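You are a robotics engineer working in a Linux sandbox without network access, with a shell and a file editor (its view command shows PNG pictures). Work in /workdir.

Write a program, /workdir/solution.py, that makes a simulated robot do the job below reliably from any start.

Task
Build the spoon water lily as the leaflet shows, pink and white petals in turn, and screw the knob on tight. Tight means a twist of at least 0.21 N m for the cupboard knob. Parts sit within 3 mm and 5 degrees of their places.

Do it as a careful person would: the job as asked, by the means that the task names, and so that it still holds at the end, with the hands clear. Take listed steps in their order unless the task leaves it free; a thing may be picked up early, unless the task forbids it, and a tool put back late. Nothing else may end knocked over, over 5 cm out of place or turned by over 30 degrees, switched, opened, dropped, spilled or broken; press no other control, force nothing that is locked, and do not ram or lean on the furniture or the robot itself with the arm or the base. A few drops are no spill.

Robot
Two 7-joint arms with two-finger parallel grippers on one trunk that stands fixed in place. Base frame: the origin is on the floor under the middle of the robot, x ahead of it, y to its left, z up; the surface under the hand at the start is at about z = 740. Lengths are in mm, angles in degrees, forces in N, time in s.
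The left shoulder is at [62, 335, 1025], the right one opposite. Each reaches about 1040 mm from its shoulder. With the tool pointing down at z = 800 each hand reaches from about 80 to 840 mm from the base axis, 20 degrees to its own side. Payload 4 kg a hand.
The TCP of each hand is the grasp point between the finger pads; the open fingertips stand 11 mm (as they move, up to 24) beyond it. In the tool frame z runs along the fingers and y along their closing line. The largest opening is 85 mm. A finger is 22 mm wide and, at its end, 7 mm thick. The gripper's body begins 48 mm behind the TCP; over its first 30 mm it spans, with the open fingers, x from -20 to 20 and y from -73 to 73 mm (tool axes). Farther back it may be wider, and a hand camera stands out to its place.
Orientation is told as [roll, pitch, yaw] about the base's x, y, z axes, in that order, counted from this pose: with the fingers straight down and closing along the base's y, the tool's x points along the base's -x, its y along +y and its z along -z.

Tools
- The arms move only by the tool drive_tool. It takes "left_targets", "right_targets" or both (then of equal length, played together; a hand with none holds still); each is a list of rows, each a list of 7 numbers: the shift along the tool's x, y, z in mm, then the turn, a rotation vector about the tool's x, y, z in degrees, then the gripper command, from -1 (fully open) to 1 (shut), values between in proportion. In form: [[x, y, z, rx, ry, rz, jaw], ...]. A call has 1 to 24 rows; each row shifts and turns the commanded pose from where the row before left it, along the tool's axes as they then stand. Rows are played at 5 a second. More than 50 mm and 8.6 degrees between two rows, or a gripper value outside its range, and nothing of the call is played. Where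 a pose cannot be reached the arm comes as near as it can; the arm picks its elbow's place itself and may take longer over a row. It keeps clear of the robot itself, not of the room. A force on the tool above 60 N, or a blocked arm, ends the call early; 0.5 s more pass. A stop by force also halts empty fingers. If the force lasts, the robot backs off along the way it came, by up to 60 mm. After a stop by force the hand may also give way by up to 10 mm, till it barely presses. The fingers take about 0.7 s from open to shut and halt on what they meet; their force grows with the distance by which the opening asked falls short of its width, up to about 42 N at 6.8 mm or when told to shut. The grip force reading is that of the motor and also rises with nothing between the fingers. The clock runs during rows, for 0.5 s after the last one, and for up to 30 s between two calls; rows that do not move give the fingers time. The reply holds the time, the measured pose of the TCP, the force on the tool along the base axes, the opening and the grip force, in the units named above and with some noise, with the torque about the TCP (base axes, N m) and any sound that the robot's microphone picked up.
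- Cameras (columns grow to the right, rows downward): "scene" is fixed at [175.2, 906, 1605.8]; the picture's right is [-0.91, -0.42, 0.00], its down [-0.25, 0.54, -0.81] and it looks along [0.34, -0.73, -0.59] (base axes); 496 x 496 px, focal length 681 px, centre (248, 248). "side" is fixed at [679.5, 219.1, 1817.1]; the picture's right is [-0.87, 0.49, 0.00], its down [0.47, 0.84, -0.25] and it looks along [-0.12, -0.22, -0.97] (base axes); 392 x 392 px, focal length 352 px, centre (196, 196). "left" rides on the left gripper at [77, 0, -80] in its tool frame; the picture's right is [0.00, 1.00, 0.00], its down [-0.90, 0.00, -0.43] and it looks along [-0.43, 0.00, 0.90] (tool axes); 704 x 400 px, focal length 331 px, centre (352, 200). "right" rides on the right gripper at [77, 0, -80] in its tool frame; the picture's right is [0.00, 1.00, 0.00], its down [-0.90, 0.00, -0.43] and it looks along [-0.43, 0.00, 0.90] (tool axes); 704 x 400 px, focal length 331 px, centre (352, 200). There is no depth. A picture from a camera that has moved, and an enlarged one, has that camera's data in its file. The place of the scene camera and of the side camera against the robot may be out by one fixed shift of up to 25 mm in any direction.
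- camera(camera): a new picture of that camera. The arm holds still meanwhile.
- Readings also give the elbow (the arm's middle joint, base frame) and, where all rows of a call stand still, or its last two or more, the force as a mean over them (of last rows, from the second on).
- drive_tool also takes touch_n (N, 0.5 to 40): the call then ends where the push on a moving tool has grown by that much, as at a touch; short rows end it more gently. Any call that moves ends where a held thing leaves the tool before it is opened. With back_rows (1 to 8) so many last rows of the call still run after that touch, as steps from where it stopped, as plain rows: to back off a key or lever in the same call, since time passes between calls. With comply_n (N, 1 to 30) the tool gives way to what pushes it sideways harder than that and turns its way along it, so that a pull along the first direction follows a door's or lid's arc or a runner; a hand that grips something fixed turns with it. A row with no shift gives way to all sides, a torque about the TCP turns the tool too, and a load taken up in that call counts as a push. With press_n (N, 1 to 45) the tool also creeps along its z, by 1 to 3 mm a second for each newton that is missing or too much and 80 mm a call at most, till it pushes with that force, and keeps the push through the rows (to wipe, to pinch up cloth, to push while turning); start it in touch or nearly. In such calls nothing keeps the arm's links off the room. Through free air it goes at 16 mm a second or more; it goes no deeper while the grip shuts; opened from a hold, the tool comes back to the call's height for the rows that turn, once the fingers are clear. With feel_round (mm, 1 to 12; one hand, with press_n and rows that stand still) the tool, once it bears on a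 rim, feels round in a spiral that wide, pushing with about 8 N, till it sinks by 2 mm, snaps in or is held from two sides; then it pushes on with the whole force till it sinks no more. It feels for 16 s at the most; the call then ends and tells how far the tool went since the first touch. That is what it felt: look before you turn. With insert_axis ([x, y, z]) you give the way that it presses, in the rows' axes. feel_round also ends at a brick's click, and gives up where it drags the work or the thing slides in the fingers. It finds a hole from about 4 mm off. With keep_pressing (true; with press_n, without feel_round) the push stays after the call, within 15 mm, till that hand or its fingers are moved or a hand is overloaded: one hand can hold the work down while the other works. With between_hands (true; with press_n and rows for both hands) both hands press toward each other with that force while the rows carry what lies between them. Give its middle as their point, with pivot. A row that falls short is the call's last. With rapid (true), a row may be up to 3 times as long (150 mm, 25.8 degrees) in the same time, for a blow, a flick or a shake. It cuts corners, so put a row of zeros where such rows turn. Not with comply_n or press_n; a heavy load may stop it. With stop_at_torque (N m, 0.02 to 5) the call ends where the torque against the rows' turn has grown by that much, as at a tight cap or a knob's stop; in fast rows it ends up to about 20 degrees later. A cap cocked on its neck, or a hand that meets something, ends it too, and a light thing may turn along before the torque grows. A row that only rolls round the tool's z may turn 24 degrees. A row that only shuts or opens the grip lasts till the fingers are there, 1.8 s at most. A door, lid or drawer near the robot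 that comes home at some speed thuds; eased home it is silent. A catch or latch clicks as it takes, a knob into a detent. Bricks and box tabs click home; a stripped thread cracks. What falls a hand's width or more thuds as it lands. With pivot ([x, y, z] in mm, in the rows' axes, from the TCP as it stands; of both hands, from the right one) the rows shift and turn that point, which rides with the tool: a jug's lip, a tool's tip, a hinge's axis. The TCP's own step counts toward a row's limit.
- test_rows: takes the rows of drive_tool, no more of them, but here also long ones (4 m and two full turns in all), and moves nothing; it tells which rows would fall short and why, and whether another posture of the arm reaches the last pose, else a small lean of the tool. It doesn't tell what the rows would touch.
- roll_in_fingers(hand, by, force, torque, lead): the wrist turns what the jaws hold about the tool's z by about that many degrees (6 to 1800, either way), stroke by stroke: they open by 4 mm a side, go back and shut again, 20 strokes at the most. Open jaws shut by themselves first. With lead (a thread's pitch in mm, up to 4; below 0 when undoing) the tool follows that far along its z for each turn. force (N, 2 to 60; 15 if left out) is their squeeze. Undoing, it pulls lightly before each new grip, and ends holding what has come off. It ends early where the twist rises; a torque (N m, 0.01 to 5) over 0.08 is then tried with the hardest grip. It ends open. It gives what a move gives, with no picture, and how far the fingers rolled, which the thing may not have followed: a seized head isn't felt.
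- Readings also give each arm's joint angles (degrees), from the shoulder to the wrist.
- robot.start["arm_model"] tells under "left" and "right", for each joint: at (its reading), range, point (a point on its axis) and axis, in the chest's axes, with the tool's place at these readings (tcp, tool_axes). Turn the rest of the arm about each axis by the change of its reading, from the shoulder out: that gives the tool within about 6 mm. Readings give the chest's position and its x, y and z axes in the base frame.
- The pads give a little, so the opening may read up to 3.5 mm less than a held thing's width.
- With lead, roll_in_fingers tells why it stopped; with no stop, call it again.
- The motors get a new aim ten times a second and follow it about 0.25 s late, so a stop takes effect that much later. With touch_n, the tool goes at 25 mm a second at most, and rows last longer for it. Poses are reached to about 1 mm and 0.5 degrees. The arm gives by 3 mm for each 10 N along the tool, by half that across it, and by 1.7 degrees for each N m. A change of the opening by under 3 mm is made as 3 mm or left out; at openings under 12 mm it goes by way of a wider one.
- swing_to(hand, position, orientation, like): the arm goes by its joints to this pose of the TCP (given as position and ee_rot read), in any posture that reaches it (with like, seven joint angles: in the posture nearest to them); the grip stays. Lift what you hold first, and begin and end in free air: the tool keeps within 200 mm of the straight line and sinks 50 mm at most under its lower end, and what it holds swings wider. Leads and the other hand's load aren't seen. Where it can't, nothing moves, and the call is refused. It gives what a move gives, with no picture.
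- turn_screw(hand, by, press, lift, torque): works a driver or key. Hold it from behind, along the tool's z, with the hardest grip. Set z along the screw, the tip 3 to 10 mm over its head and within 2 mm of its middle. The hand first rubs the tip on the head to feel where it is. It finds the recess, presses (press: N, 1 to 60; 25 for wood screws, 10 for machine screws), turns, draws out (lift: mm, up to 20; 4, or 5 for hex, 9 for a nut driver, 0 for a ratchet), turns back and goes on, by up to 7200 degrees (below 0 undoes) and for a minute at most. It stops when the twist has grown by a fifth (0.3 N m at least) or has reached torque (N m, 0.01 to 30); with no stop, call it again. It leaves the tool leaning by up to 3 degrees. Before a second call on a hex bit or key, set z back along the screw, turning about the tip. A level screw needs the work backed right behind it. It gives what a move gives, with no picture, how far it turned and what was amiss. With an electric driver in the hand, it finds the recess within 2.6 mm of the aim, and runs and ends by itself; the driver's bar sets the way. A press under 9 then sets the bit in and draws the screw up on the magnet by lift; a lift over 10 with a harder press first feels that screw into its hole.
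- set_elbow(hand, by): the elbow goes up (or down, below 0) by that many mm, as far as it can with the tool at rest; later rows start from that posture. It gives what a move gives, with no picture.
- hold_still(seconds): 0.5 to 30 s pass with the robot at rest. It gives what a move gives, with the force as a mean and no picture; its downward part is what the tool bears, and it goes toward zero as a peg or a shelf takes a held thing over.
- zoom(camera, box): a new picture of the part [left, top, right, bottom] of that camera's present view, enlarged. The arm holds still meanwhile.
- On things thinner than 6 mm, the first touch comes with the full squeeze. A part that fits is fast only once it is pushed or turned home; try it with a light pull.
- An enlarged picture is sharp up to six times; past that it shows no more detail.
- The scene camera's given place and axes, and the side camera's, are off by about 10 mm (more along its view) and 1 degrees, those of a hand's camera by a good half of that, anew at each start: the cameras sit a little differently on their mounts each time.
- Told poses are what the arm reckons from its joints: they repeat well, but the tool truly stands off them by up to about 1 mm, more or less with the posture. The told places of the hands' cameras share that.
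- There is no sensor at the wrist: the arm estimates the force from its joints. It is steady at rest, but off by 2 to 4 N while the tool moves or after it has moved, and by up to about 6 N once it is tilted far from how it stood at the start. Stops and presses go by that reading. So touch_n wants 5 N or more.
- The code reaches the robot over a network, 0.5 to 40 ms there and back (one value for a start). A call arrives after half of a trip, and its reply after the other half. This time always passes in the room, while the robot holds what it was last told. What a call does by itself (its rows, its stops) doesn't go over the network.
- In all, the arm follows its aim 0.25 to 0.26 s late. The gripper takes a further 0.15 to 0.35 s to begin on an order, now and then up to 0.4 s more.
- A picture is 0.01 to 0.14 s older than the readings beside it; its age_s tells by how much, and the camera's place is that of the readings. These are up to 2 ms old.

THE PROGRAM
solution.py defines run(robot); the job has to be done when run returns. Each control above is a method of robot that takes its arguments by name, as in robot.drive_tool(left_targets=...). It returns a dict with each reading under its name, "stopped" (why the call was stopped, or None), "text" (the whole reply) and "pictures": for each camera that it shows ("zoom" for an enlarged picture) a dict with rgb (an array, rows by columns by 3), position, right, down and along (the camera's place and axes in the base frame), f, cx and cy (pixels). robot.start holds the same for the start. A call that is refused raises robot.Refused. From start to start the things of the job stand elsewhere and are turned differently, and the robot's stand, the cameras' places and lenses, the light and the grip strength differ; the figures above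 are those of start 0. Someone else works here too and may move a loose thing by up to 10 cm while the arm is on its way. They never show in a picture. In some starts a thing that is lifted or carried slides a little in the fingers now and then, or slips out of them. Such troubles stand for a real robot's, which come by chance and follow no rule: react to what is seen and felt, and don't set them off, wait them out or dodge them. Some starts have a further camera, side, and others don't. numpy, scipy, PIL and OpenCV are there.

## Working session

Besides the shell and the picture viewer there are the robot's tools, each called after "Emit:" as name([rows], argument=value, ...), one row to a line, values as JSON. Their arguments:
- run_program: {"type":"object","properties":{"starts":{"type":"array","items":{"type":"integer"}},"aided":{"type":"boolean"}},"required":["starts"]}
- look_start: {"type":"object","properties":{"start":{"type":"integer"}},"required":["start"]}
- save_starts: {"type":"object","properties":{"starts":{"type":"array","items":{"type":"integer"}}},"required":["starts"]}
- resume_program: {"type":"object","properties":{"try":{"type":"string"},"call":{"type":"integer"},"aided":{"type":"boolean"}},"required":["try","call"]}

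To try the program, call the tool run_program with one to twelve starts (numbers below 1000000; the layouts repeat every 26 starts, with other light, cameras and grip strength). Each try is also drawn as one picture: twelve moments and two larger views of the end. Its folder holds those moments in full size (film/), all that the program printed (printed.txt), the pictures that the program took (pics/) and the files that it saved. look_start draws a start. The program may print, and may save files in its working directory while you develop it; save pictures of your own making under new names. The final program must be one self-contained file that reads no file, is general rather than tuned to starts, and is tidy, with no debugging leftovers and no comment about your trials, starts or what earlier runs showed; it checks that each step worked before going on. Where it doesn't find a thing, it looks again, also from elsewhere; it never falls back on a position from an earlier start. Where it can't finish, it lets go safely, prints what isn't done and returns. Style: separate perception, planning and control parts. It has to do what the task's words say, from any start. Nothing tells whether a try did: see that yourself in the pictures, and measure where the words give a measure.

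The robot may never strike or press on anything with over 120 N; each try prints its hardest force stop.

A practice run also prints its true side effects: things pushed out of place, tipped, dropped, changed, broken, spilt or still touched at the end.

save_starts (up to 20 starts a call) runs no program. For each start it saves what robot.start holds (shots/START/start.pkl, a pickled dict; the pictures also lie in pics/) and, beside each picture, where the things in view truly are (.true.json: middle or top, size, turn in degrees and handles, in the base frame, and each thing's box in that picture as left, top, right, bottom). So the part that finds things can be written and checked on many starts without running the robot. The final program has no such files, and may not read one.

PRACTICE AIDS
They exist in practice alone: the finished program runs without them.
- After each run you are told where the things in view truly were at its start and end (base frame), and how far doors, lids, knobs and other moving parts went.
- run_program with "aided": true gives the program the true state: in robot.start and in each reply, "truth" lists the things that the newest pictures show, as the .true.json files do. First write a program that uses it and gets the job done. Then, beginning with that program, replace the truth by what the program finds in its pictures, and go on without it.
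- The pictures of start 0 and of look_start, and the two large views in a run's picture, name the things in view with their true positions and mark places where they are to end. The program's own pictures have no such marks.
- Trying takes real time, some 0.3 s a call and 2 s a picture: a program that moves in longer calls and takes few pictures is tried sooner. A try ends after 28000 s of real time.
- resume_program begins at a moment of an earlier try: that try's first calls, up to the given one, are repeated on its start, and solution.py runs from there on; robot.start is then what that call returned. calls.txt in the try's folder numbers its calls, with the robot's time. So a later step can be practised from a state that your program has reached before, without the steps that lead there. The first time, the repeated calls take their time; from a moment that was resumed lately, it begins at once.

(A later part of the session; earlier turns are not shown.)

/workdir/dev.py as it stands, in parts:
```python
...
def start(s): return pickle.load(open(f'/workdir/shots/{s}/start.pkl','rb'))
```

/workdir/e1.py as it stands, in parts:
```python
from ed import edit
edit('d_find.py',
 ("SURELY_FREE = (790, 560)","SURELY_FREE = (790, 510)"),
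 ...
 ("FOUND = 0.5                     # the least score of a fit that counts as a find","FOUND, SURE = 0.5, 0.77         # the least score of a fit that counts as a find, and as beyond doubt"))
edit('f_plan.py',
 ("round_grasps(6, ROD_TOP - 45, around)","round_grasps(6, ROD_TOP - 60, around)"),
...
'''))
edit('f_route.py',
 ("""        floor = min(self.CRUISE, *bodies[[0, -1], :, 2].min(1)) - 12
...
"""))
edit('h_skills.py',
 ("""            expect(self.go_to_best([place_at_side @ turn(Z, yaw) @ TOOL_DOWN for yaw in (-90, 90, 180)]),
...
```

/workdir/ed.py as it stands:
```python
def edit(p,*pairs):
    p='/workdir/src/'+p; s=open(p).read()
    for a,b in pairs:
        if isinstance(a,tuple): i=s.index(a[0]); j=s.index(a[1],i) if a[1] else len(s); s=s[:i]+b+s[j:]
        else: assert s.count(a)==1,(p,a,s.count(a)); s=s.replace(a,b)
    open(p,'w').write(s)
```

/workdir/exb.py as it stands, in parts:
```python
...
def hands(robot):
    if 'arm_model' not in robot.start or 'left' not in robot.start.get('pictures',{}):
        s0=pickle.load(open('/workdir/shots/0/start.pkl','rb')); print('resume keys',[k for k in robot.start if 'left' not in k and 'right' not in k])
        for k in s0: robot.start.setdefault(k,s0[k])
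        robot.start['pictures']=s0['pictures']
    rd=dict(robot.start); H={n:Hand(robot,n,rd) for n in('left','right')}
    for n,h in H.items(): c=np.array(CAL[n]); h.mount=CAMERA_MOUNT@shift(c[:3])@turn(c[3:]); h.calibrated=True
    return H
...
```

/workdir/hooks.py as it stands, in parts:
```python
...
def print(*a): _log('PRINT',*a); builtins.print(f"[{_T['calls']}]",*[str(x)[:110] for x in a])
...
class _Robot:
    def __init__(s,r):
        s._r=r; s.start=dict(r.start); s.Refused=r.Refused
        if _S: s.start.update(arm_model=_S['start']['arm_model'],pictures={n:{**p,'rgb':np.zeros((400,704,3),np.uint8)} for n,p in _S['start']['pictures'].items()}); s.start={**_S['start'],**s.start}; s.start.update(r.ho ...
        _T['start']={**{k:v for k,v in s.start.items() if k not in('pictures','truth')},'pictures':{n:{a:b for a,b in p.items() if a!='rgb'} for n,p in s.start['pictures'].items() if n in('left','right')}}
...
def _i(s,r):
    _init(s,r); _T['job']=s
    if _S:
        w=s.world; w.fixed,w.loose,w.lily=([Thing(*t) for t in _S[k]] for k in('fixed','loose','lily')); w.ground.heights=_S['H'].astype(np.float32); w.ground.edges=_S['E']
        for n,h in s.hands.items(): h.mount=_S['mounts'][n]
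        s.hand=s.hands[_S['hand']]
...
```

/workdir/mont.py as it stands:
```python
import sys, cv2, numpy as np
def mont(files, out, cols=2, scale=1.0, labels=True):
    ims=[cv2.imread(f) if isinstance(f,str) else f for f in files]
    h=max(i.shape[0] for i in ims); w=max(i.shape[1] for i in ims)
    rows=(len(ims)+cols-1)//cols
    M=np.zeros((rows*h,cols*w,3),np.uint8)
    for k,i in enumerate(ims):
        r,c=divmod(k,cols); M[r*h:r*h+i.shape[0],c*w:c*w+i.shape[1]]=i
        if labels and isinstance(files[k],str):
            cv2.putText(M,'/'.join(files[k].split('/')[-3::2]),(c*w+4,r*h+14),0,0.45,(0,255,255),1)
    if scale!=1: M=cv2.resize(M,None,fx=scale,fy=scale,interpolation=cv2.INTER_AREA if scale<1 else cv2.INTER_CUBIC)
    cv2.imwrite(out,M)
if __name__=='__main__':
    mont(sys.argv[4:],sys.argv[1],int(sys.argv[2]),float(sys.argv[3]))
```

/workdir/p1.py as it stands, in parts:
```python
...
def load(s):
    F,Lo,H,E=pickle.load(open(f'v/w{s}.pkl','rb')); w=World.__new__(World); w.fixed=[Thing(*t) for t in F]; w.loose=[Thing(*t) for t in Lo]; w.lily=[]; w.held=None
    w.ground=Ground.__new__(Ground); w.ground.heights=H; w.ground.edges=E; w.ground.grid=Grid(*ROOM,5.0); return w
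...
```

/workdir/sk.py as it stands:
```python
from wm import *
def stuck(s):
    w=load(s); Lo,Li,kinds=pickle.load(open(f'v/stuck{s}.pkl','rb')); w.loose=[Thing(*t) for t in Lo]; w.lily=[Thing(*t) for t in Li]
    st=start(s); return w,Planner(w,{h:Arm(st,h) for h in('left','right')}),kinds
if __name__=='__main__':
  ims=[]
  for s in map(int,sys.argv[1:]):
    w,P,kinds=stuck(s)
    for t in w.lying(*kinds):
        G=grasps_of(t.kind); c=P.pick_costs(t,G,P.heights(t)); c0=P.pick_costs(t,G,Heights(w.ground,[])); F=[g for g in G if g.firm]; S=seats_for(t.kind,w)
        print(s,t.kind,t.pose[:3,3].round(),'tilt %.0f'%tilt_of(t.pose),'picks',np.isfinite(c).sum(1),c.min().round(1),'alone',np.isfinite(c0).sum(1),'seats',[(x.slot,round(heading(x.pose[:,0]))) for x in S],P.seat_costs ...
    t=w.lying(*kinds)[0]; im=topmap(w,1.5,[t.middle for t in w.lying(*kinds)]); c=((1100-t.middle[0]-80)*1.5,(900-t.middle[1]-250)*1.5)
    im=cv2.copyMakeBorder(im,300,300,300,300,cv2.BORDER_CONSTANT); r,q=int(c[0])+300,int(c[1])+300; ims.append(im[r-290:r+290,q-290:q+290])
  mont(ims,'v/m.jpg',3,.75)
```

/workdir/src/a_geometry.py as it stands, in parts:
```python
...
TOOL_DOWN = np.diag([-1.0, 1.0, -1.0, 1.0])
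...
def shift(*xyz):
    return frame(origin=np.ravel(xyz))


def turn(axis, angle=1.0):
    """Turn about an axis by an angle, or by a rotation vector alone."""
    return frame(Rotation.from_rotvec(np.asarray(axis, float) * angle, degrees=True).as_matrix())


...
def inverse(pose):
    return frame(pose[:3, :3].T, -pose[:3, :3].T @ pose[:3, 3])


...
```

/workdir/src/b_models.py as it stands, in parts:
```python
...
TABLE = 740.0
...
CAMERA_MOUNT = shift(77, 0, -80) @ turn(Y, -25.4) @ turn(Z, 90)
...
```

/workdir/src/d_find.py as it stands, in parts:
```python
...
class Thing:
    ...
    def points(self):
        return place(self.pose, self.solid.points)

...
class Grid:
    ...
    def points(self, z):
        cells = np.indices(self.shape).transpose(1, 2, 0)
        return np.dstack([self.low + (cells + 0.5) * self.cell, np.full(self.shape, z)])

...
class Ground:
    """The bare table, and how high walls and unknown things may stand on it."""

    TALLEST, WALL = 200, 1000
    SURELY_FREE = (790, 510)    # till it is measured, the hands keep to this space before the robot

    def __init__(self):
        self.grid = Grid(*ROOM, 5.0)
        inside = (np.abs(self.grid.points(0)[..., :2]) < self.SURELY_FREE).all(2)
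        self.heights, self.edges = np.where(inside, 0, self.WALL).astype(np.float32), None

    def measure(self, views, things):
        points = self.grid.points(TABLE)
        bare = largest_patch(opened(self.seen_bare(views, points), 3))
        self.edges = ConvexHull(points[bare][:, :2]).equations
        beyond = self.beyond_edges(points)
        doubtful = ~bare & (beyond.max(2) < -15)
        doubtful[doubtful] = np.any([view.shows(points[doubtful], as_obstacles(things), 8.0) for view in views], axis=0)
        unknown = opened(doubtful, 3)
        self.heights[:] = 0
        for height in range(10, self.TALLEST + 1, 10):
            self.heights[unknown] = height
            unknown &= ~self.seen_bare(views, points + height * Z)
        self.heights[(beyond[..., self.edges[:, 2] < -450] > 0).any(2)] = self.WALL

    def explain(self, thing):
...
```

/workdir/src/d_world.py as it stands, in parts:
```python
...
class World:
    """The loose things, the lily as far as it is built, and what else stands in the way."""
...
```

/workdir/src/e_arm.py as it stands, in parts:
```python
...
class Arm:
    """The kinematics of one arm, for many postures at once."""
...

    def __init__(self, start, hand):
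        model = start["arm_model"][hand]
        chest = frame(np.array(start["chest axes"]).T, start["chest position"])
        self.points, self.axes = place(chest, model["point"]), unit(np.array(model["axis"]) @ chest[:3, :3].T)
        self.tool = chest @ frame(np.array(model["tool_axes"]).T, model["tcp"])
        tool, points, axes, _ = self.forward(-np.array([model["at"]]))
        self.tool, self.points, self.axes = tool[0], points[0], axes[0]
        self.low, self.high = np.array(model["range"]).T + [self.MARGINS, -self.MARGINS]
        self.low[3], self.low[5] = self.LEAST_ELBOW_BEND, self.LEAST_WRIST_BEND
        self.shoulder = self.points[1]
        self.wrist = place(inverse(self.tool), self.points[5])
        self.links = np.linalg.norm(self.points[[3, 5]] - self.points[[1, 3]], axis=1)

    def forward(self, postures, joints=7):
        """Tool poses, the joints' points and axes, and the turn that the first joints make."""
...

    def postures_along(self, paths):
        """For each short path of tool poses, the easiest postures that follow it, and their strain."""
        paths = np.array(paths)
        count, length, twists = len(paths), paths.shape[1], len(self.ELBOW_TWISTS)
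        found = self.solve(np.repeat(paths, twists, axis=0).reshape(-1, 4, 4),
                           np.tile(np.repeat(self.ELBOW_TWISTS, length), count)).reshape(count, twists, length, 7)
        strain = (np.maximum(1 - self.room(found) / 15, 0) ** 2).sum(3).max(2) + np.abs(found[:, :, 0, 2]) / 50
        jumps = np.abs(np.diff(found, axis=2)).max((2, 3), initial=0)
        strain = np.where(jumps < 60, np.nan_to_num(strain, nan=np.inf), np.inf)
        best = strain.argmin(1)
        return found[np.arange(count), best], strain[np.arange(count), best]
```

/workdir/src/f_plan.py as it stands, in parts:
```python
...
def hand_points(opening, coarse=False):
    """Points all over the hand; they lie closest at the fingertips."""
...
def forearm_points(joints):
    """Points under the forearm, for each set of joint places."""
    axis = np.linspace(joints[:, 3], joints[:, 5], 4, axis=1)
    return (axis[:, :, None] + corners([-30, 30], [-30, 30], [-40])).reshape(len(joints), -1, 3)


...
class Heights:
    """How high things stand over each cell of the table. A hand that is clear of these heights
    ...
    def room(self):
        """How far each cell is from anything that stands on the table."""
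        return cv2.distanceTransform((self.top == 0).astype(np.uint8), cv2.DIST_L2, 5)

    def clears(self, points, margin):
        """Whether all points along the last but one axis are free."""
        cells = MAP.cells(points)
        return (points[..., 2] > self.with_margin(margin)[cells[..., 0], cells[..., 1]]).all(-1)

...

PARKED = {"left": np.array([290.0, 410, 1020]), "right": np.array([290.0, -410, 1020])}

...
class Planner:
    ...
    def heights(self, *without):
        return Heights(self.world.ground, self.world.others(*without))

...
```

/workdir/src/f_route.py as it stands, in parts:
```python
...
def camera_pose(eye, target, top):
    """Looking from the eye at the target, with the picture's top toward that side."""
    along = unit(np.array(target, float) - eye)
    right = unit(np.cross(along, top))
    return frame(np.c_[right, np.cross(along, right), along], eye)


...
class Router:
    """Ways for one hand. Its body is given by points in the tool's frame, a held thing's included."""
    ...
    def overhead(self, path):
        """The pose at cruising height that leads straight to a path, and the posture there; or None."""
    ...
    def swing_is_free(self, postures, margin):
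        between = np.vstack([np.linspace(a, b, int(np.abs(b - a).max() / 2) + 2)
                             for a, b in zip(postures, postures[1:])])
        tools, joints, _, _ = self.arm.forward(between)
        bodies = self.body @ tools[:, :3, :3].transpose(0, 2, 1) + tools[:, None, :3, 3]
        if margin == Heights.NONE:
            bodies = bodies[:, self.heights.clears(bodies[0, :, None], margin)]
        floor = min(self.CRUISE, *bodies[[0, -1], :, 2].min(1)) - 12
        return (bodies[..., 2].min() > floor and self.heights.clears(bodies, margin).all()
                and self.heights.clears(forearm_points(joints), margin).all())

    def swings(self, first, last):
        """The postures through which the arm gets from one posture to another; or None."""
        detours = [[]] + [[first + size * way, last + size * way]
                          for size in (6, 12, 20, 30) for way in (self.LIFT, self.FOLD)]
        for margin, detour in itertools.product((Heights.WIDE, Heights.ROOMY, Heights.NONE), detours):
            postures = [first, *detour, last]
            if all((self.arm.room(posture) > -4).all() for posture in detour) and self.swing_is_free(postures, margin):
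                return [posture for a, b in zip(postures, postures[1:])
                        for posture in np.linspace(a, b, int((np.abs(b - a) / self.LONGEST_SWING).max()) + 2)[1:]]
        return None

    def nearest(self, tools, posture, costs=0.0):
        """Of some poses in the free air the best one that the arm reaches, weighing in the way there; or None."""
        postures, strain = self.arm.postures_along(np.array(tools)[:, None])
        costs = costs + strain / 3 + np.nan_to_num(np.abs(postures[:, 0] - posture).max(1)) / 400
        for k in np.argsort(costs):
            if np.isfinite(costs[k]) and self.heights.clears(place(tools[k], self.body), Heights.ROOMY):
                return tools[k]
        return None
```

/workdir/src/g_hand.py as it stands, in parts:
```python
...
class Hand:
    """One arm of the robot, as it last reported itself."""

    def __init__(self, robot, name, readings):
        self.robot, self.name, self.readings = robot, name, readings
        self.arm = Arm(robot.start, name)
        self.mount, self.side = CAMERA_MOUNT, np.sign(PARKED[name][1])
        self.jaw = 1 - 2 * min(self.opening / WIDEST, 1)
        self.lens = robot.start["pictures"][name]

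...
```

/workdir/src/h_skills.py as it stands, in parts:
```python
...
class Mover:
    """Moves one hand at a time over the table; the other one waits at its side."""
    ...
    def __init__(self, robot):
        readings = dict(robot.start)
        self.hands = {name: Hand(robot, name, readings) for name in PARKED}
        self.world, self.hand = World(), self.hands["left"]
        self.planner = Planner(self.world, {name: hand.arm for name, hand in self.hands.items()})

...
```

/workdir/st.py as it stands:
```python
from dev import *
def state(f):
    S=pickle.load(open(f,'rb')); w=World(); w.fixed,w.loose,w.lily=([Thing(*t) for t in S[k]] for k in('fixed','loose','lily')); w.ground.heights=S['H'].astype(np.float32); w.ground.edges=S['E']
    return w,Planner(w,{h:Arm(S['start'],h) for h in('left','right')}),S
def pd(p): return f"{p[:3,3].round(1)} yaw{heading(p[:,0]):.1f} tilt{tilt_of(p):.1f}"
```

```bash
cd /workdir && for p in "31 318" "31 394" "31 479" "32 968" "32 1104" "36 576"; do set -- $p; grep -A4 "^\[$2 .*TAKE" runs/034_start$1/log.txt | sed -e 's/{.stopped in[^}]*}//' | cut -c1-220 | grep -v PRINT; done; python mont.py v/m.png 4 0.7 $(ls runs/034_start31/fit_03[23]*close* runs/034_start31/fit_04[0189]*close* runs/034_start32/fit_09[78]*close* runs/034_start32/fit_11[12]*close* runs/034_start36/fit_05[89]*close* runs/034_start31/fit_026*close*)
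```

```text
[318 481s] TAKE left teaspoon [729.3  33.3 740.5] yaw-29.3 tilt28.7 pitch-41 roll-2 w0 lean15 DRAG slot None cost 5.5
[326 500s]    close_in d=[0.03 0.92 1.99] r=[0. 0. 0.] score 0.81 n81 
[328 501s]    call drive_tool {'touch_n': 6} stopped: stopped in row 8 (left hand): touch  [764.3, 6.9, 775.9] [0.2, 0.0, 1.2] 0.0 [0.06, 0.18, 0.17]
[330 509s]    drag pull [30.61 73.91  0.  ]  
[347 520s]    review +teaspoon [728.1  33.5 741.1] yaw-35.8 tilt30.7 s0.84
[394 584s] TAKE left teaspoon [728.1  33.5 741.1] yaw-35.8 tilt30.7 pitch-44 roll23 w8 lean37 CLEAR slot None cost 4.8
[406 609s]    close_in d=[0.01 2.13 1.25] r=[2.8 0.1 0.1] score 0.82 n310 
[415 620s]    LOSE teaspoon [729.7  35.2 741.7] yaw-35.6 tilt29.8 opening 16.0
[415 620s]    at left [  9.  76.  -0.  30. -36.  75.  14.] [745.  42. 787.] open 16.0
[479 701s] TAKE left teaspoon [728.3  33.1 741.1] yaw-33.0 tilt29.0 pitch-54 roll19 w8 lean38 CLEAR slot None cost 5.0
[489 716s]    close_in d=[-0.62 -0.19 -0.02] r=[0.2 0.3 0.3] score 0.80 n245 
[494 722s]    LOSE teaspoon [727.8  33.3 741.4] yaw-32.7 tilt29.2 opening 16.0
[494 722s]    at left [   9.   65.   -1.   59.  -45.   49. -155.] [739.  40. 786.] open 16.0
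[968 1332s] TAKE right teaspoon [ 809.1 -224.3  740.3] yaw-21.2 tilt27.3 pitch-34 roll-26 w8 lean27 RELAY slot 4 cost 3.7
[980 1353s]    close_in d=[-0.12 -1.15  0.61] r=[-0.6  0.8  0.3] score 0.81 n308 
[985 1360s]    LOSE teaspoon [ 808.9 -225.4  740.9] yaw-20.9 tilt28.1 opening 15.9
[985 1360s]    at right [ -2.  68.  -0.  43. -27.  57. -21.] [ 817. -238.  788.] open 15.9
[1104 1513s] TAKE right teaspoon [ 811.2 -222.   740.5] yaw-29.4 tilt28.2 pitch-34 roll-26 w8 lean19 RELAY slot 5 cost 4.1
[1118 1539s]    close_in d=[-1.35 -0.36  0.09] r=[-0.5  0.6  0.1] score 0.80 n237 
[1124 1547s]    LOSE teaspoon [ 810.  -221.7  741.3] yaw-29.4 tilt28.9 opening 15.9
[1124 1547s]    at right [  1.  69.  -3.  38. -12.  61. 143.] [ 819. -231.  789.] open 15.9
[576 836s] TAKE left pink spoon [673.3 176.9 740.2] yaw30.2 tilt22.6 pitch-10 roll-0 w10 lean13 direct slot 5 cost 2.6
[590 861s]    close_in d=[ 1.43 -1.05  1.24] r=[-0.3 -0.7  0.1] score 0.83 n403 
[596 868s]    LOSE pink spoon [675.4 176.9 740.8] yaw30.3 tilt21.8 opening 18.0
[596 868s]    at left [  9.  69.   2.  35.  -9.  84. -37.] [697. 190. 790.] open 18.0
```

View /workdir/v/m.png

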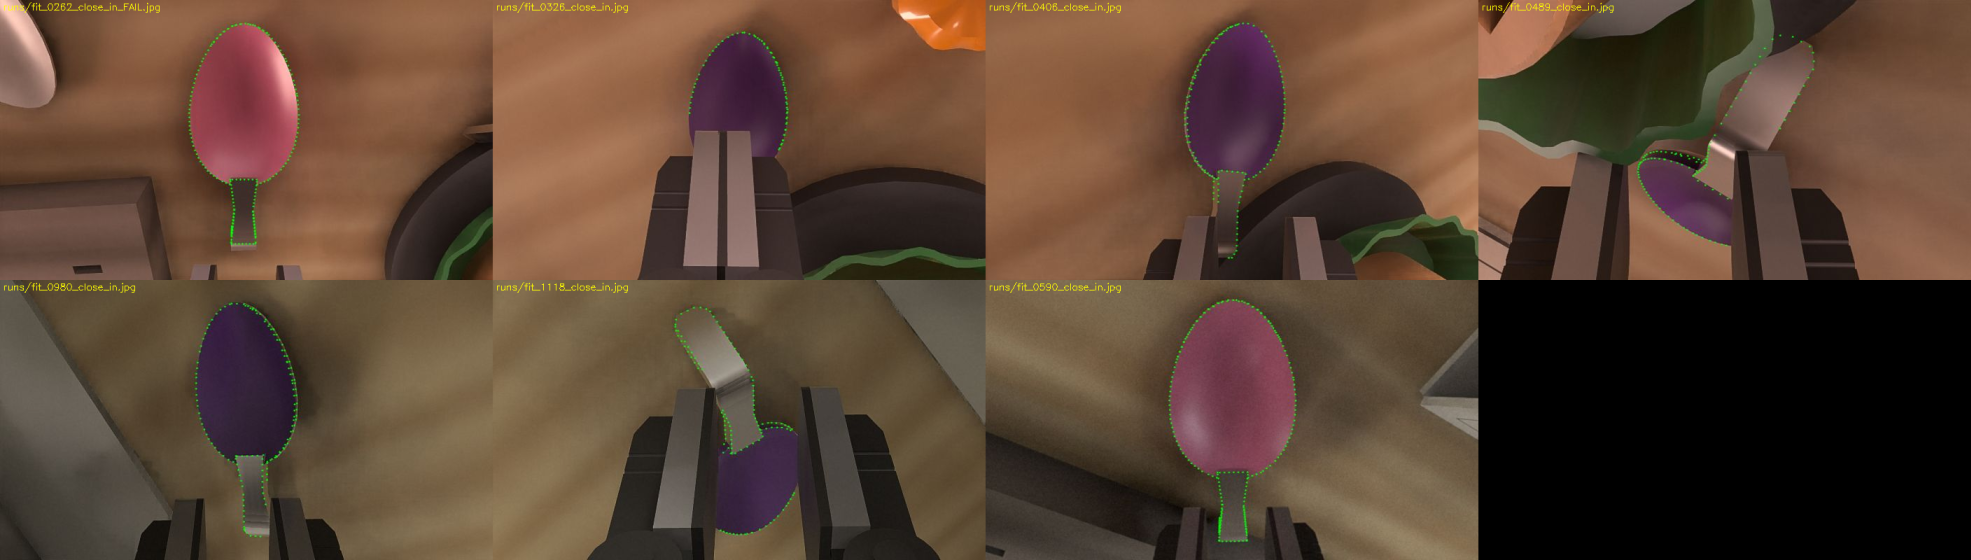

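```bash
cd /workdir && ls runs/037_start32/pics; python - <<'E'
import json,numpy as np,cv2,glob
fs=sorted(glob.glob('runs/037_start32/pics/*left.json'))
def ray(f,u,v):
    j=json.load(open(f)); return np.array(j['position']),np.array(j['along'])+np.array(j['right'])*(u-j['cx'])/j['f']+np.array(j['down'])*(v-j['cy'])/j['f']
f=fs[-3]
for name,(u,v) in dict(railA_top=(190,168),railA_bot=(191,207),railB_top=(494,183),railB_bot=(493,226),pegbase=(341,199),pegbase0=(209,190)).items():
    p,d=ray(f,u,v); print(name,(p+d*(-535-p[1])/d[1]).round())
for name,(u,v),(ub,vb) in [('tip',(328,207),(341,199)),('tip0',(189,195),(209,190))]:
    p,d=ray(f,ub,vb); b=p+d*(-520-p[1])/d[1]; p,d=ray(f,u,v); print(name,b.round(),(p+d*(b[0]-p[0])/d[0]).round())
im=cv2.imread('runs/037_start32/up0.png')[130:260,150:520]; cv2.imwrite('v/m.png',cv2.resize(im,None,fx=3,fy=3))
E
```

```text
000_left.json
000_left.png
000_right.json
000_right.png
000_scene.json
000_scene.png
000_side.json
000_side.png
005_left.json
005_left.png
009_left.json
009_left.png
014_left.json
014_left.png
railA_top [-224. -535. 1354.]
railA_bot [-234. -535. 1462.]
railB_top [ 525. -535. 1353.]
railB_bot [ 530. -535. 1438.]
pegbase [ 209. -535. 1407.]
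pegbase0 [-167. -535. 1410.]
tip [ 215. -520. 1404.] [ 215. -448. 1406.]
tip0 [-153. -520. 1407.] [-153. -454. 1408.]
```

```bash
cd /workdir && python - <<'E'
from ed import edit
edit('e_arm.py',
("    def __init__(self, start, hand):\n        model = start[\"arm_model\"][hand]\n","    def __init__(self, start, hand, ground):\n        self.ground, model = ground, start[\"arm_model\"][hand]\n"),
("""        strain = (np.maximum(1 - self.room(found) / 15, 0) ** 2).sum(3).max(2) + np.abs(found[:, :, 0, 2]) / 50
""","""        strain = self.strain(found.reshape(-1, 7)).reshape(found.shape[:3]).max(2)
"""),
("""    def postures_along(self""","""    def wall_room(self, postures):
        \"\"\"How far the forearm's axis is from what may hang on the walls.\"\"\"
        joints = self.forward(postures, 6)[1]
        return self.ground.room_by_walls(np.linspace(joints[:, 3], joints[:, 5], 4)).min(0)

    def strain(self, postures):
        \"\"\"It grows toward the joints' limits, with the elbow's twist and near the walls.\"\"\"
        strain = (np.maximum(1 - self.room(postures) / 15, 0) ** 2).sum(1) + np.abs(postures[:, 2]) / 50
        valid = np.isfinite(strain)
        strain[valid] += (np.maximum(130 - self.wall_room(postures[valid]), 0) / 25) ** 2
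        return strain

    def postures_along(self"""))
edit('d_find.py',
("""        self.heights, self.edges = np.where(inside, 0, self.WALL).astype(np.float32), None
""","""        self.heights, self.edges = np.where(inside, 0, self.WALL).astype(np.float32), None
        self.walls = np.array([[0, side, -self.SURELY_FREE[1]] for side in (-1.0, 1.0)])
"""),
("""        self.heights[(beyond[..., self.edges[:, 2] < -450] > 0).any(2)] = self.WALL
""","""        self.walls = self.edges[self.edges[:, 2] < -450]
        self.heights[(points[..., :2] @ self.walls[:, :2].T + self.walls[:, 2] > 0).any(2)] = self.WALL

    def room_by_walls(self, points):
        \"\"\"How far points are from the space along the walls in which hooks and rails may hang.\"\"\"
        depth, lowest = self.FITTINGS
        aside = -(points[..., :2] @ self.walls[:, :2].T + self.walls[:, 2]).max(-1) - depth
        return np.hypot(np.maximum(aside, 0), np.maximum(lowest - points[..., 2], 0))
"""),
("""    SURELY_FREE = (790, 510)""","""    FITTINGS = (90, 1380)       # how far they may stand out from a wall, and from what height on
    SURELY_FREE = (790, 510)"""))
edit('g_hand.py',("def __init__(self, robot, name, readings):","def __init__(self, robot, name, readings, ground):"),("Arm(robot.start, name)","Arm(robot.start, name, ground)"))
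edit('h_skills.py',("""        readings = dict(robot.start)
        self.hands = {name: Hand(robot, name, readings) for name in PARKED}
        self.world, self.hand = World(), self.hands["left"]
""","""        readings, self.world = dict(robot.start), World()
        self.hands = {name: Hand(robot, name, readings, self.world.ground) for name in PARKED}
        self.hand = self.hands["left"]
"""))
edit('f_plan.py',("np.array([290.0, 410, 1020]), \"right\": np.array([290.0, -410, 1020])","np.array([300.0, 380, 960]), \"right\": np.array([300.0, -380, 960])"))
E
sed -i "s/w.ground.edges=S\['E'\]/w.ground.edges=S['E']\n    if S['E'] is not None: w.ground.walls=S['E'][S['E'][:,2]<-450]/; s/Arm(S\['start'\],h)/Arm(S['start'],h,w.ground)/" st.py
sed -i "s/w.ground.edges=_S\['E'\]/w.ground.edges=_S['E']; w.ground.walls=_S['E'][_S['E'][:,2]<-450]/" hooks.py
grep -n "Arm(" *.py | grep -v solution | cut -c1-150; cat dev.py | head -20; cat > u2.py <<'E'
from dev import *
np.set_printoptions(precision=0,suppress=True,linewidth=200)
import sys
for s in map(int,sys.argv[1:]):
  S=pickle.load(open(f'shots/{s}/start.pkl','rb')); w=World()
  for h,side in(('left',1),('right',-1)):
    a=Arm(S,h,w.ground); R=Router(a,hand_points(85,True),Heights(w.ground,[])); q=np.array(S[h+'_joint angles'])
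    tools=[shift(PARKED[h])@turn(Z,yaw)@TOOL_DOWN for yaw in(90*side,180)]
    t=R.nearest(tools,q); top=R.overhead([t]); sw=R.swings(q,top[1]); print(s,h,q,'park',top[1],a.wall_room(top[1][None]),None if sw is None else len(sw))
    if sw is None:
        T,P,_,_=a.forward(np.linspace(q,top[1],8)); print(T[:,:3,3],P[:,3])
    else:
      q=top[1]
      for y,m in Mover.STATIONS[h]:
        t=camera_pose([520,y,TABLE+410],[600,m,TABLE],side*Y)@inverse(CAMERA_MOUNT); top=R.overhead([t]); print('   ',y,top[1],a.wall_room(top[1][None]),R.swings(q,top[1]) is not None); q=top[1]
E
python u2.py 29
```

```text
c9.py:15:        a=Arm(st,name); print('  ',name,[a.postures_along([[orbit_pose(np.array([x,side*y,752.]),*o,side)] for o in O])[1].round(1).tolist() 
p1.py:10:    w=load(s); st=start(s); P=Planner(w,{h:Arm(st,h) for h in('left','right')}); busy='left'
q1.py:3:    w=load(s); P=Planner(w,{h:Arm(start(s),h) for h in('left','right')})
sk.py:4:    st=start(s); return w,Planner(w,{h:Arm(st,h) for h in('left','right')}),kinds
st.py:5:    return w,Planner(w,{h:Arm(S['start'],h,w.ground) for h in('left','right')}),S
t1.py:3:s=start(0); A=Arm(s,'right'); S=SHAPES['pink spoon']; HB=SHAPES['large hub']
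t2.py:5:        arm=Arm(st,name); q=np.array(st[name+'_joint angles']); R=Router(arm,hand_points(85,True),Heights(Ground(),[]))
import glob,pickle
from mont import mont
exec(''.join(open(f).read() for f in sorted(glob.glob('/workdir/src/*.py'))))
np.set_printoptions(precision=2,suppress=True,linewidth=170)
def draw(view,solid,pose,col=(0,255,0),img=None,sp=1.0):
    img=view.rgb[:,:,::-1].copy() if img is None else img
    l,d,o,t=solid.visible_edges(place(inverse(pose),view.eye),sp); P=place(pose,l)
    for u in view.project(P[view.shows(P)]): cv2.circle(img,(int(u[0]*16),int(u[1]*16)),8,col,-1,cv2.LINE_AA,4)
    return img
def start(s): return pickle.load(open(f'/workdir/shots/{s}/start.pkl','rb'))
29 left [135. -36.  76.  92.  35.  96. 122.] park [-64.  -1. -50. 125.  -1.  56. 105.] [79.] None
[[ 400.  227. 1097.]
 [ 378.  273. 1138.]
 [ 353.  297. 1155.]
 [ 337.  309. 1143.]
 [ 332.  322. 1107.]
 [ 328.  342. 1056.]
 [ 317.  364. 1003.]
 [ 300.  380.  960.]] [[ 237.  493. 1370.]
 [ 128.  530. 1389.]
 [  29.  508. 1405.]
 [ -32.  447. 1419.]
 [ -46.  377. 1429.]
 [ -23.  325. 1437.]
 [  16.  306. 1443.]
 [  47.  320. 1445.]]
29 right [ 12.  19. -24.  78.   8.  84. 144.] park [-64.  -1. -50. 125.  -1.  56. 105.] [79.] 2
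    -390 [  17.   23.    0.   90.   39.   73. -125.] [134.] True
    -220 [  34.   30.    0.   74.   29.   85. -131.] [202.] True
    -40 [  47.   48.    0.   40.   26.  104. -136.] [298.] True
```

```bash
cd /workdir && python - <<'E'
from ed import edit
edit('e_arm.py',("(np.maximum(130 - self.wall_room(postures[valid]), 0) / 25) ** 2","(np.maximum(110 - self.wall_room(postures[valid]), 0) / 18) ** 2"))
edit('f_route.py',
(("        floor = min(self.CRUISE","    def nearest("),'''        floor = min(self.CRUISE, *bodies[[0, -1], :, 2].min(1)) - 12
        room = self.arm.wall_room(between)
        return (bodies[..., 2].min() > floor and room.min() > min(room[0], room[-1], 95) - 10
                and self.heights.clears(bodies, margin).all()
                and self.heights.clears(forearm_points(joints), margin).all())

    def swings(self, first, last):
        """The postures through which the arm gets from one posture to another; or None."""
        plain = [[]] + [[first + size * way, last + size * way]
                        for size in (6, 12, 20, 30) for way in (self.LIFT, self.FOLD)]
        odd = [[(first + last) / 2 + size * way]
               for size, way in zip(np.linspace(5, 40, 200), np.random.default_rng(0).normal(size=(200, 7)))]
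        for margin, detour in itertools.chain(itertools.product((Heights.WIDE, Heights.ROOMY, Heights.NONE), plain),
                                              itertools.product((Heights.ROOMY, Heights.NONE), odd)):
            postures = [first, *detour, last]
            if all((self.arm.room(posture) > -4).all() for posture in detour) and self.swing_is_free(postures, margin):
                return [posture for a, b in zip(postures, postures[1:])
                        for posture in np.linspace(a, b, int((np.abs(b - a) / self.LONGEST_SWING).max()) + 2)[1:]]
        return None

'''))
E
sed -i 's/Arm(st,h) for/Arm(st,h,w.ground) for/' p1.py sk.py; python u2.py 29 6 23 0 16; cat p1.py; cat wm.py | head -20; grep -n "def load" -A6 *.py | grep -v solution | head -20
```

```text
29 left [135. -36.  76.  92.  35.  96. 122.] park [-64.  -1. -50. 125.  -1.  56. 105.] [79.] None
[[ 400.  227. 1097.]
 [ 378.  273. 1138.]
 [ 353.  297. 1155.]
 [ 337.  309. 1143.]
 [ 332.  322. 1107.]
 [ 328.  342. 1056.]
 [ 317.  364. 1003.]
 [ 300.  380.  960.]] [[ 237.  493. 1370.]
 [ 128.  530. 1389.]
 [  29.  508. 1405.]
 [ -32.  447. 1419.]
 [ -46.  377. 1429.]
 [ -23.  325. 1437.]
 [  16.  306. 1443.]
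 [  47.  320. 1445.]]
29 right [ 12.  19. -24.  78.   8.  84. 144.] park [-64.  -1. -50. 125.  -1.  56. 105.] [79.] 4
    -390 [  17.   23.    0.   90.   39.   73. -125.] [134.] True
    -220 [  34.   30.    0.   74.   29.   85. -131.] [202.] True
    -40 [  47.   48.    0.   40.   26.  104. -136.] [298.] True
6 left [-48.  39. -91.  91.  39.  90. 136.] park [-64.  -1. -50. 125.  -1.  56. 105.] [79.] None
[[ 448.  307. 1050.]
 [ 422.  315. 1033.]
 [ 396.  325. 1017.]
 [ 372.  335. 1002.]
 [ 349.  346.  989.]
 [ 329.  356.  977.]
 [ 313.  367.  968.]
 [ 300.  380.  960.]] [[ 226.  529. 1357.]
 [ 196.  509. 1381.]
 [ 166.  485. 1401.]
 [ 138.  457. 1418.]
 [ 112.  427. 1431.]
 [  87.  393. 1440.]
 [  65.  358. 1445.]
 [  46.  320. 1445.]]
6 right [  5.  18. -32.  77.   9.  88. 144.] park [-64.  -1. -50. 125.  -1.  56. 105.] [79.] 4
    -390 [  17.   23.    0.   90.   39.   73. -125.] [134.] True
    -220 [  34.   30.    0.   74.   29.   85. -131.] [202.] True
    -40 [  47.   48.    0.   40.   26.  103. -136.] [298.] True
23 left [  29.   22.   66.   86.  -21.   84. -143.] park [-64.  -1. -50. 125.  -1.  56.  15.] [79.] 4
    470 [  17.   20.   15.   93.   32.   63. -110.] [127.] True
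    280 [  28.   26.    0.   81.   30.   79. -127.] [169.] True
    100 [  43.   40.    0.   55.   26.   95. -135.] [272.] True
23 right [ 45.  20.  -1.  81.   0.  79. 134.] park [-64.  -1. -50. 125.  -1.  56. 105.] [79.] 5
    -390 [  17.   23.    0.   90.   39.   73. -125.] [134.] True
    -220 [  34.   30.    0.   74.   29.   85. -131.] [202.] True
    -40 [  47.   48.    0.   40.   26.  103. -136.] [298.] True
0 left [ 21.  24. -20.  73.   8.  84. 140.] park [-64.  -1. -50. 125.  -1.  56. 105.] [79.] 4
    470 [  17.   20.   15.   93.   32.   63. -110.] [127.] True
    280 [  28.   26.    0.   81.   30.   79. -127.] [169.] True
    100 [  43.   40.    0.   55.   26.   95. -135.] [272.] True
0 right [  34.   28.   64.   80.  -24.   87. -152.] park [-64.  -1. -50. 125.  -1.  56.  15.] [79.] 4
    -390 [  17.   23.    0.   90.   39.   73. -125.] [134.] True
    -220 [  34.   30.    0.   74.   29.   85. -131.] [202.] True
    -40 [  47.   48.    0.   40.   26.  103. -136.] [298.] True
16 left [ 17.  21. -21.  77.   7.  83. 143.] park [-64.  -1. -50. 125.  -1.  56. 105.] [79.] 4
    470 [  17.   20.   15.   93.   32.   63. -110.] [127.] True
    280 [  28.   26.    0.   81.   30.   79. -127.] [169.] True
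    100 [  43.   40.    0.   55.   26.   95. -135.] [272.] True
16 right [-51.  37. -91.  92.  37.  89. 139.] park [-64.  -1. -50. 125.  -1.  56. 105.] [79.] None
[[ 440. -318. 1053.]
 [ 416. -324. 1035.]
 [ 391. -331. 1018.]
 [ 368. -339. 1003.]
 [ 347. -348.  989.]
 [ 328. -358.  977.]
 [ 313. -368.  968.]
 [ 300. -380.  960.]] [[ 208. -530. 1364.]
 [ 181. -508. 1386.]
 [ 155. -482. 1405.]
 [ 130. -454. 1421.]
 [ 106. -423. 1433.]
 [  84. -390. 1441.]
 [  64. -356. 1445.]
 [  46. -320. 1445.]]
from dev import *
import sys,time
def load(s):
    F,Lo,H,E=pickle.load(open(f'v/w{s}.pkl','rb')); w=World.__new__(World); w.fixed=[Thing(*t) for t in F]; w.loose=[Thing(*t) for t in Lo]; w.lily=[]; w.held=None
    w.ground=Ground.__new__(Ground); w.ground.heights=H; w.ground.edges=E; w.ground.grid=Grid(*ROOM,5.0); return w
def gdesc(p):
    T=p.thing.pose@p.grasp.tool; u=-p.grasp.tool[:3,2]
    return 'pitch %4.0f roll %3.0f w%2.0f lean %2.0f'%(np.degrees(np.arctan2(u[0],u[2])),np.degrees(np.arcsin(u[1])),p.grasp.width,angle_between(T[:3,2],-Z))
def sim(s,verbose=True):
    w=load(s); st=start(s); P=Planner(w,{h:Arm(st,h,w.ground) for h in('left','right')}); busy='left'
    stand,=w.lying('stand'); out=[]; t0=time.time(); p=P.stand_pick(stand)
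    for n in range(5):
        if not p: break
        out.append(f'STAND:{p.thing.kind}{p.pull} {p.hand} {p.cost:.1f} {time.time()-t0:.0f}s')
        if p.pull is not None: p.thing.pose=shift(p.pull)@p.thing.pose
        else: p.thing.pose=min(next(P.resting_seats(p.thing.kind,[],p.thing)),key=lambda s:s.cost).pose
        p=P.stand_pick(stand)
    w.loose.remove(stand); w.lily.append(stand)
    for kinds in(['tin'],['large hub'],['pink spoon','white spoon'],['small hub'],['teaspoon'],['disc'],['knob']):
        for n in range(24):
            if not w.lying(*kinds): break
            t=time.time(); p=(w.built('large hub') and P.clearing_pick()) or P.next_pick(kinds,busy)
            if p is None: out.append(f'STUCK {kinds} {[t.middle.round() for t in w.lying(*kinds)]}'); print(s,' '.join(out)); pickle.dump(([(t.kind,t.pose) for t in w.loose],[(t.kind,t.pose) for t in w.lily],kinds),open(f'v/stuck{s}.pkl','wb')); return
            if verbose: print(s,p.hand[0],p.thing.kind,p.thing.middle.round(),gdesc(p),'direct' if p.direct else 'RELAY','slot',p.seats and p.seats[0].slot,'cost %.1f %.1fs'%(p.cost,time.time()-t),flush=True)
            out.append(f"{p.hand[0] if p.direct else p.hand[0].upper()+('*' if p.seats else '+'+p.thing.kind[0])+('b' if p.grasp.width>20 and 'spoon' in p.thing.kind else '')}{p.cost:.1f}")
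            busy=p.hand
            if p.pull is not None: out[-1]+=f'DRAG{p.pull[:2].round()}'; p.thing.pose=shift(p.pull)@p.thing.pose; continue
            w.loose.remove(p.thing)
            if p.direct: w.lily.append(Thing(p.thing.kind,p.seats[0].pose))
            else:
                for n,R in enumerate(P.resting_seats(p.thing.kind,p.seats)):
                    c=P.seat_costs(p.thing.kind,[p.grasp],R,P.heights())[list(P.arms).index(p.hand),0]; k=c.argmin()
                    if np.isfinite(c.min()): break
                w.loose.append(Thing(p.thing.kind,R[k-k%(3 if n else 5) if 'spoon' in p.thing.kind else k].pose)); out[-1]+='@%.0f'%tilt_of(R[k].pose)
                if verbose: print('     to',R[k].pose[:3,3],'tilt %.0f'%tilt_of(R[k].pose))
        else: out.append('LOOP'); break
        out.append('|')
    print(s,' '.join(out),'%.0fs'%(time.time()-t0),flush=True)
if __name__=='__main__':
    if sys.argv[1]=='v': print(len(hand_points(20)),len(hand_points(20,True)),{k:(len(grasps_of(k)),sum(g.firm for g in grasps_of(k))) for k in('pink spoon','teaspoon','tin','disc')})
    for s in sys.argv[2:]: sim(int(s),sys.argv[1]=='v')
from p1 import *
COL={'pink spoon':(180,105,255),'white spoon':(255,255,255),'teaspoon':(200,50,120),'tin':(0,160,0),'knob':(0,120,255),'disc':(0,220,220),'stand':(30,30,30),'large hub':(60,110,170),'small hub':(60,110,170)}
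def topmap(w,k=1.0,extra=None):
    H=cv2.resize(w.ground.heights,(int(1800*k),int(1000*k)),interpolation=cv2.INTER_NEAREST)
    img=np.full(H.shape+(3,),(140,180,205),np.uint8); img[H>0]=(0,0,160); img[H>500]=(60,60,60)
    def px(p): return ((p[:,[1,0]]-ROOM[0][[1,0]])*k).astype(np.int32)
    for t in sorted(w.things,key=lambda t:t.points[:,2].min()):
        for pc in t.solid.pieces:
            h=cv2.convexHull(px(place(t.pose,pc.points))); cv2.fillConvexPoly(img,h,COL.get(t.kind,(130,130,130)) if pc.tag!='steel' else (200,200,200)); cv2.polylines(img,[h],True,(0,0,0) if tilt_of(t.pose)<90 else (0,0,255),1)
    for p in extra or []: cv2.circle(img,tuple(px(np.array([p]))[0].tolist()),3,(255,0,0),-1)
    return img[::-1,::-1][int(80*k):int(850*k),int(250*k):int(1600*k)]
if __name__=='__main__':
    cv2.imwrite('v/top.png',np.vstack([np.hstack([topmap(load(s),.7) for s in r]) for r in((4,9),(11,21))]))
p1.py:3:def load(s):
p1.py-4-    F,Lo,H,E=pickle.load(open(f'v/w{s}.pkl','rb')); w=World.__new__(World); w.fixed=[Thing(*t) for t in F]; w.loose=[Thing(*t) for t in Lo]; w.lily=[]; w.held=None
p1.py-5-    w.ground=Ground.__new__(Ground); w.ground.heights=H; w.ground.edges=E; w.ground.grid=Grid(*ROOM,5.0); return w
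p1.py-6-def gdesc(p):
p1.py-7-    T=p.thing.pose@p.grasp.tool; u=-p.grasp.tool[:3,2]
p1.py-8-    return 'pitch %4.0f roll %3.0f w%2.0f lean %2.0f'%(np.degrees(np.arctan2(u[0],u[2])),np.degrees(np.arcsin(u[1])),p.grasp.width,angle_between(T[:3,2],-Z))
p1.py-9-def sim(s,verbose=True):
--
shape1.py:11:def load(run,names,cal):
shape1.py-12-    L=pickle.load(open(f'runs/{run}/log.pkl','rb'))
shape1.py-13-    return [View(l[4],frame(l[3],l[2]),MOUNT@shift(cal[:3])@turn(cal[3:])) for l in L if l[0] in names]
shape1.py-14-CALR=np.array([-3.459, -3.819, -3.377, -0.075, 0.594, -0.435])
shape1.py-15-def tri(views,px):
shape1.py-16-    A=np.zeros((3,3));b=np.zeros(3)
shape1.py-17-    for v,p in zip(views,px):
--
shape1.py:35:    def load_c(c):
shape1.py-36-        for v in V: v.mount=MOUNT@shift(c[:3])@turn(c[3:])
shape1.py-37-        return V
shape1.py-38-    r=least_squares(res,np.zeros(6),loss='soft_l1',f_scale=2); print(r.x,np.abs(r.fun).mean())
```

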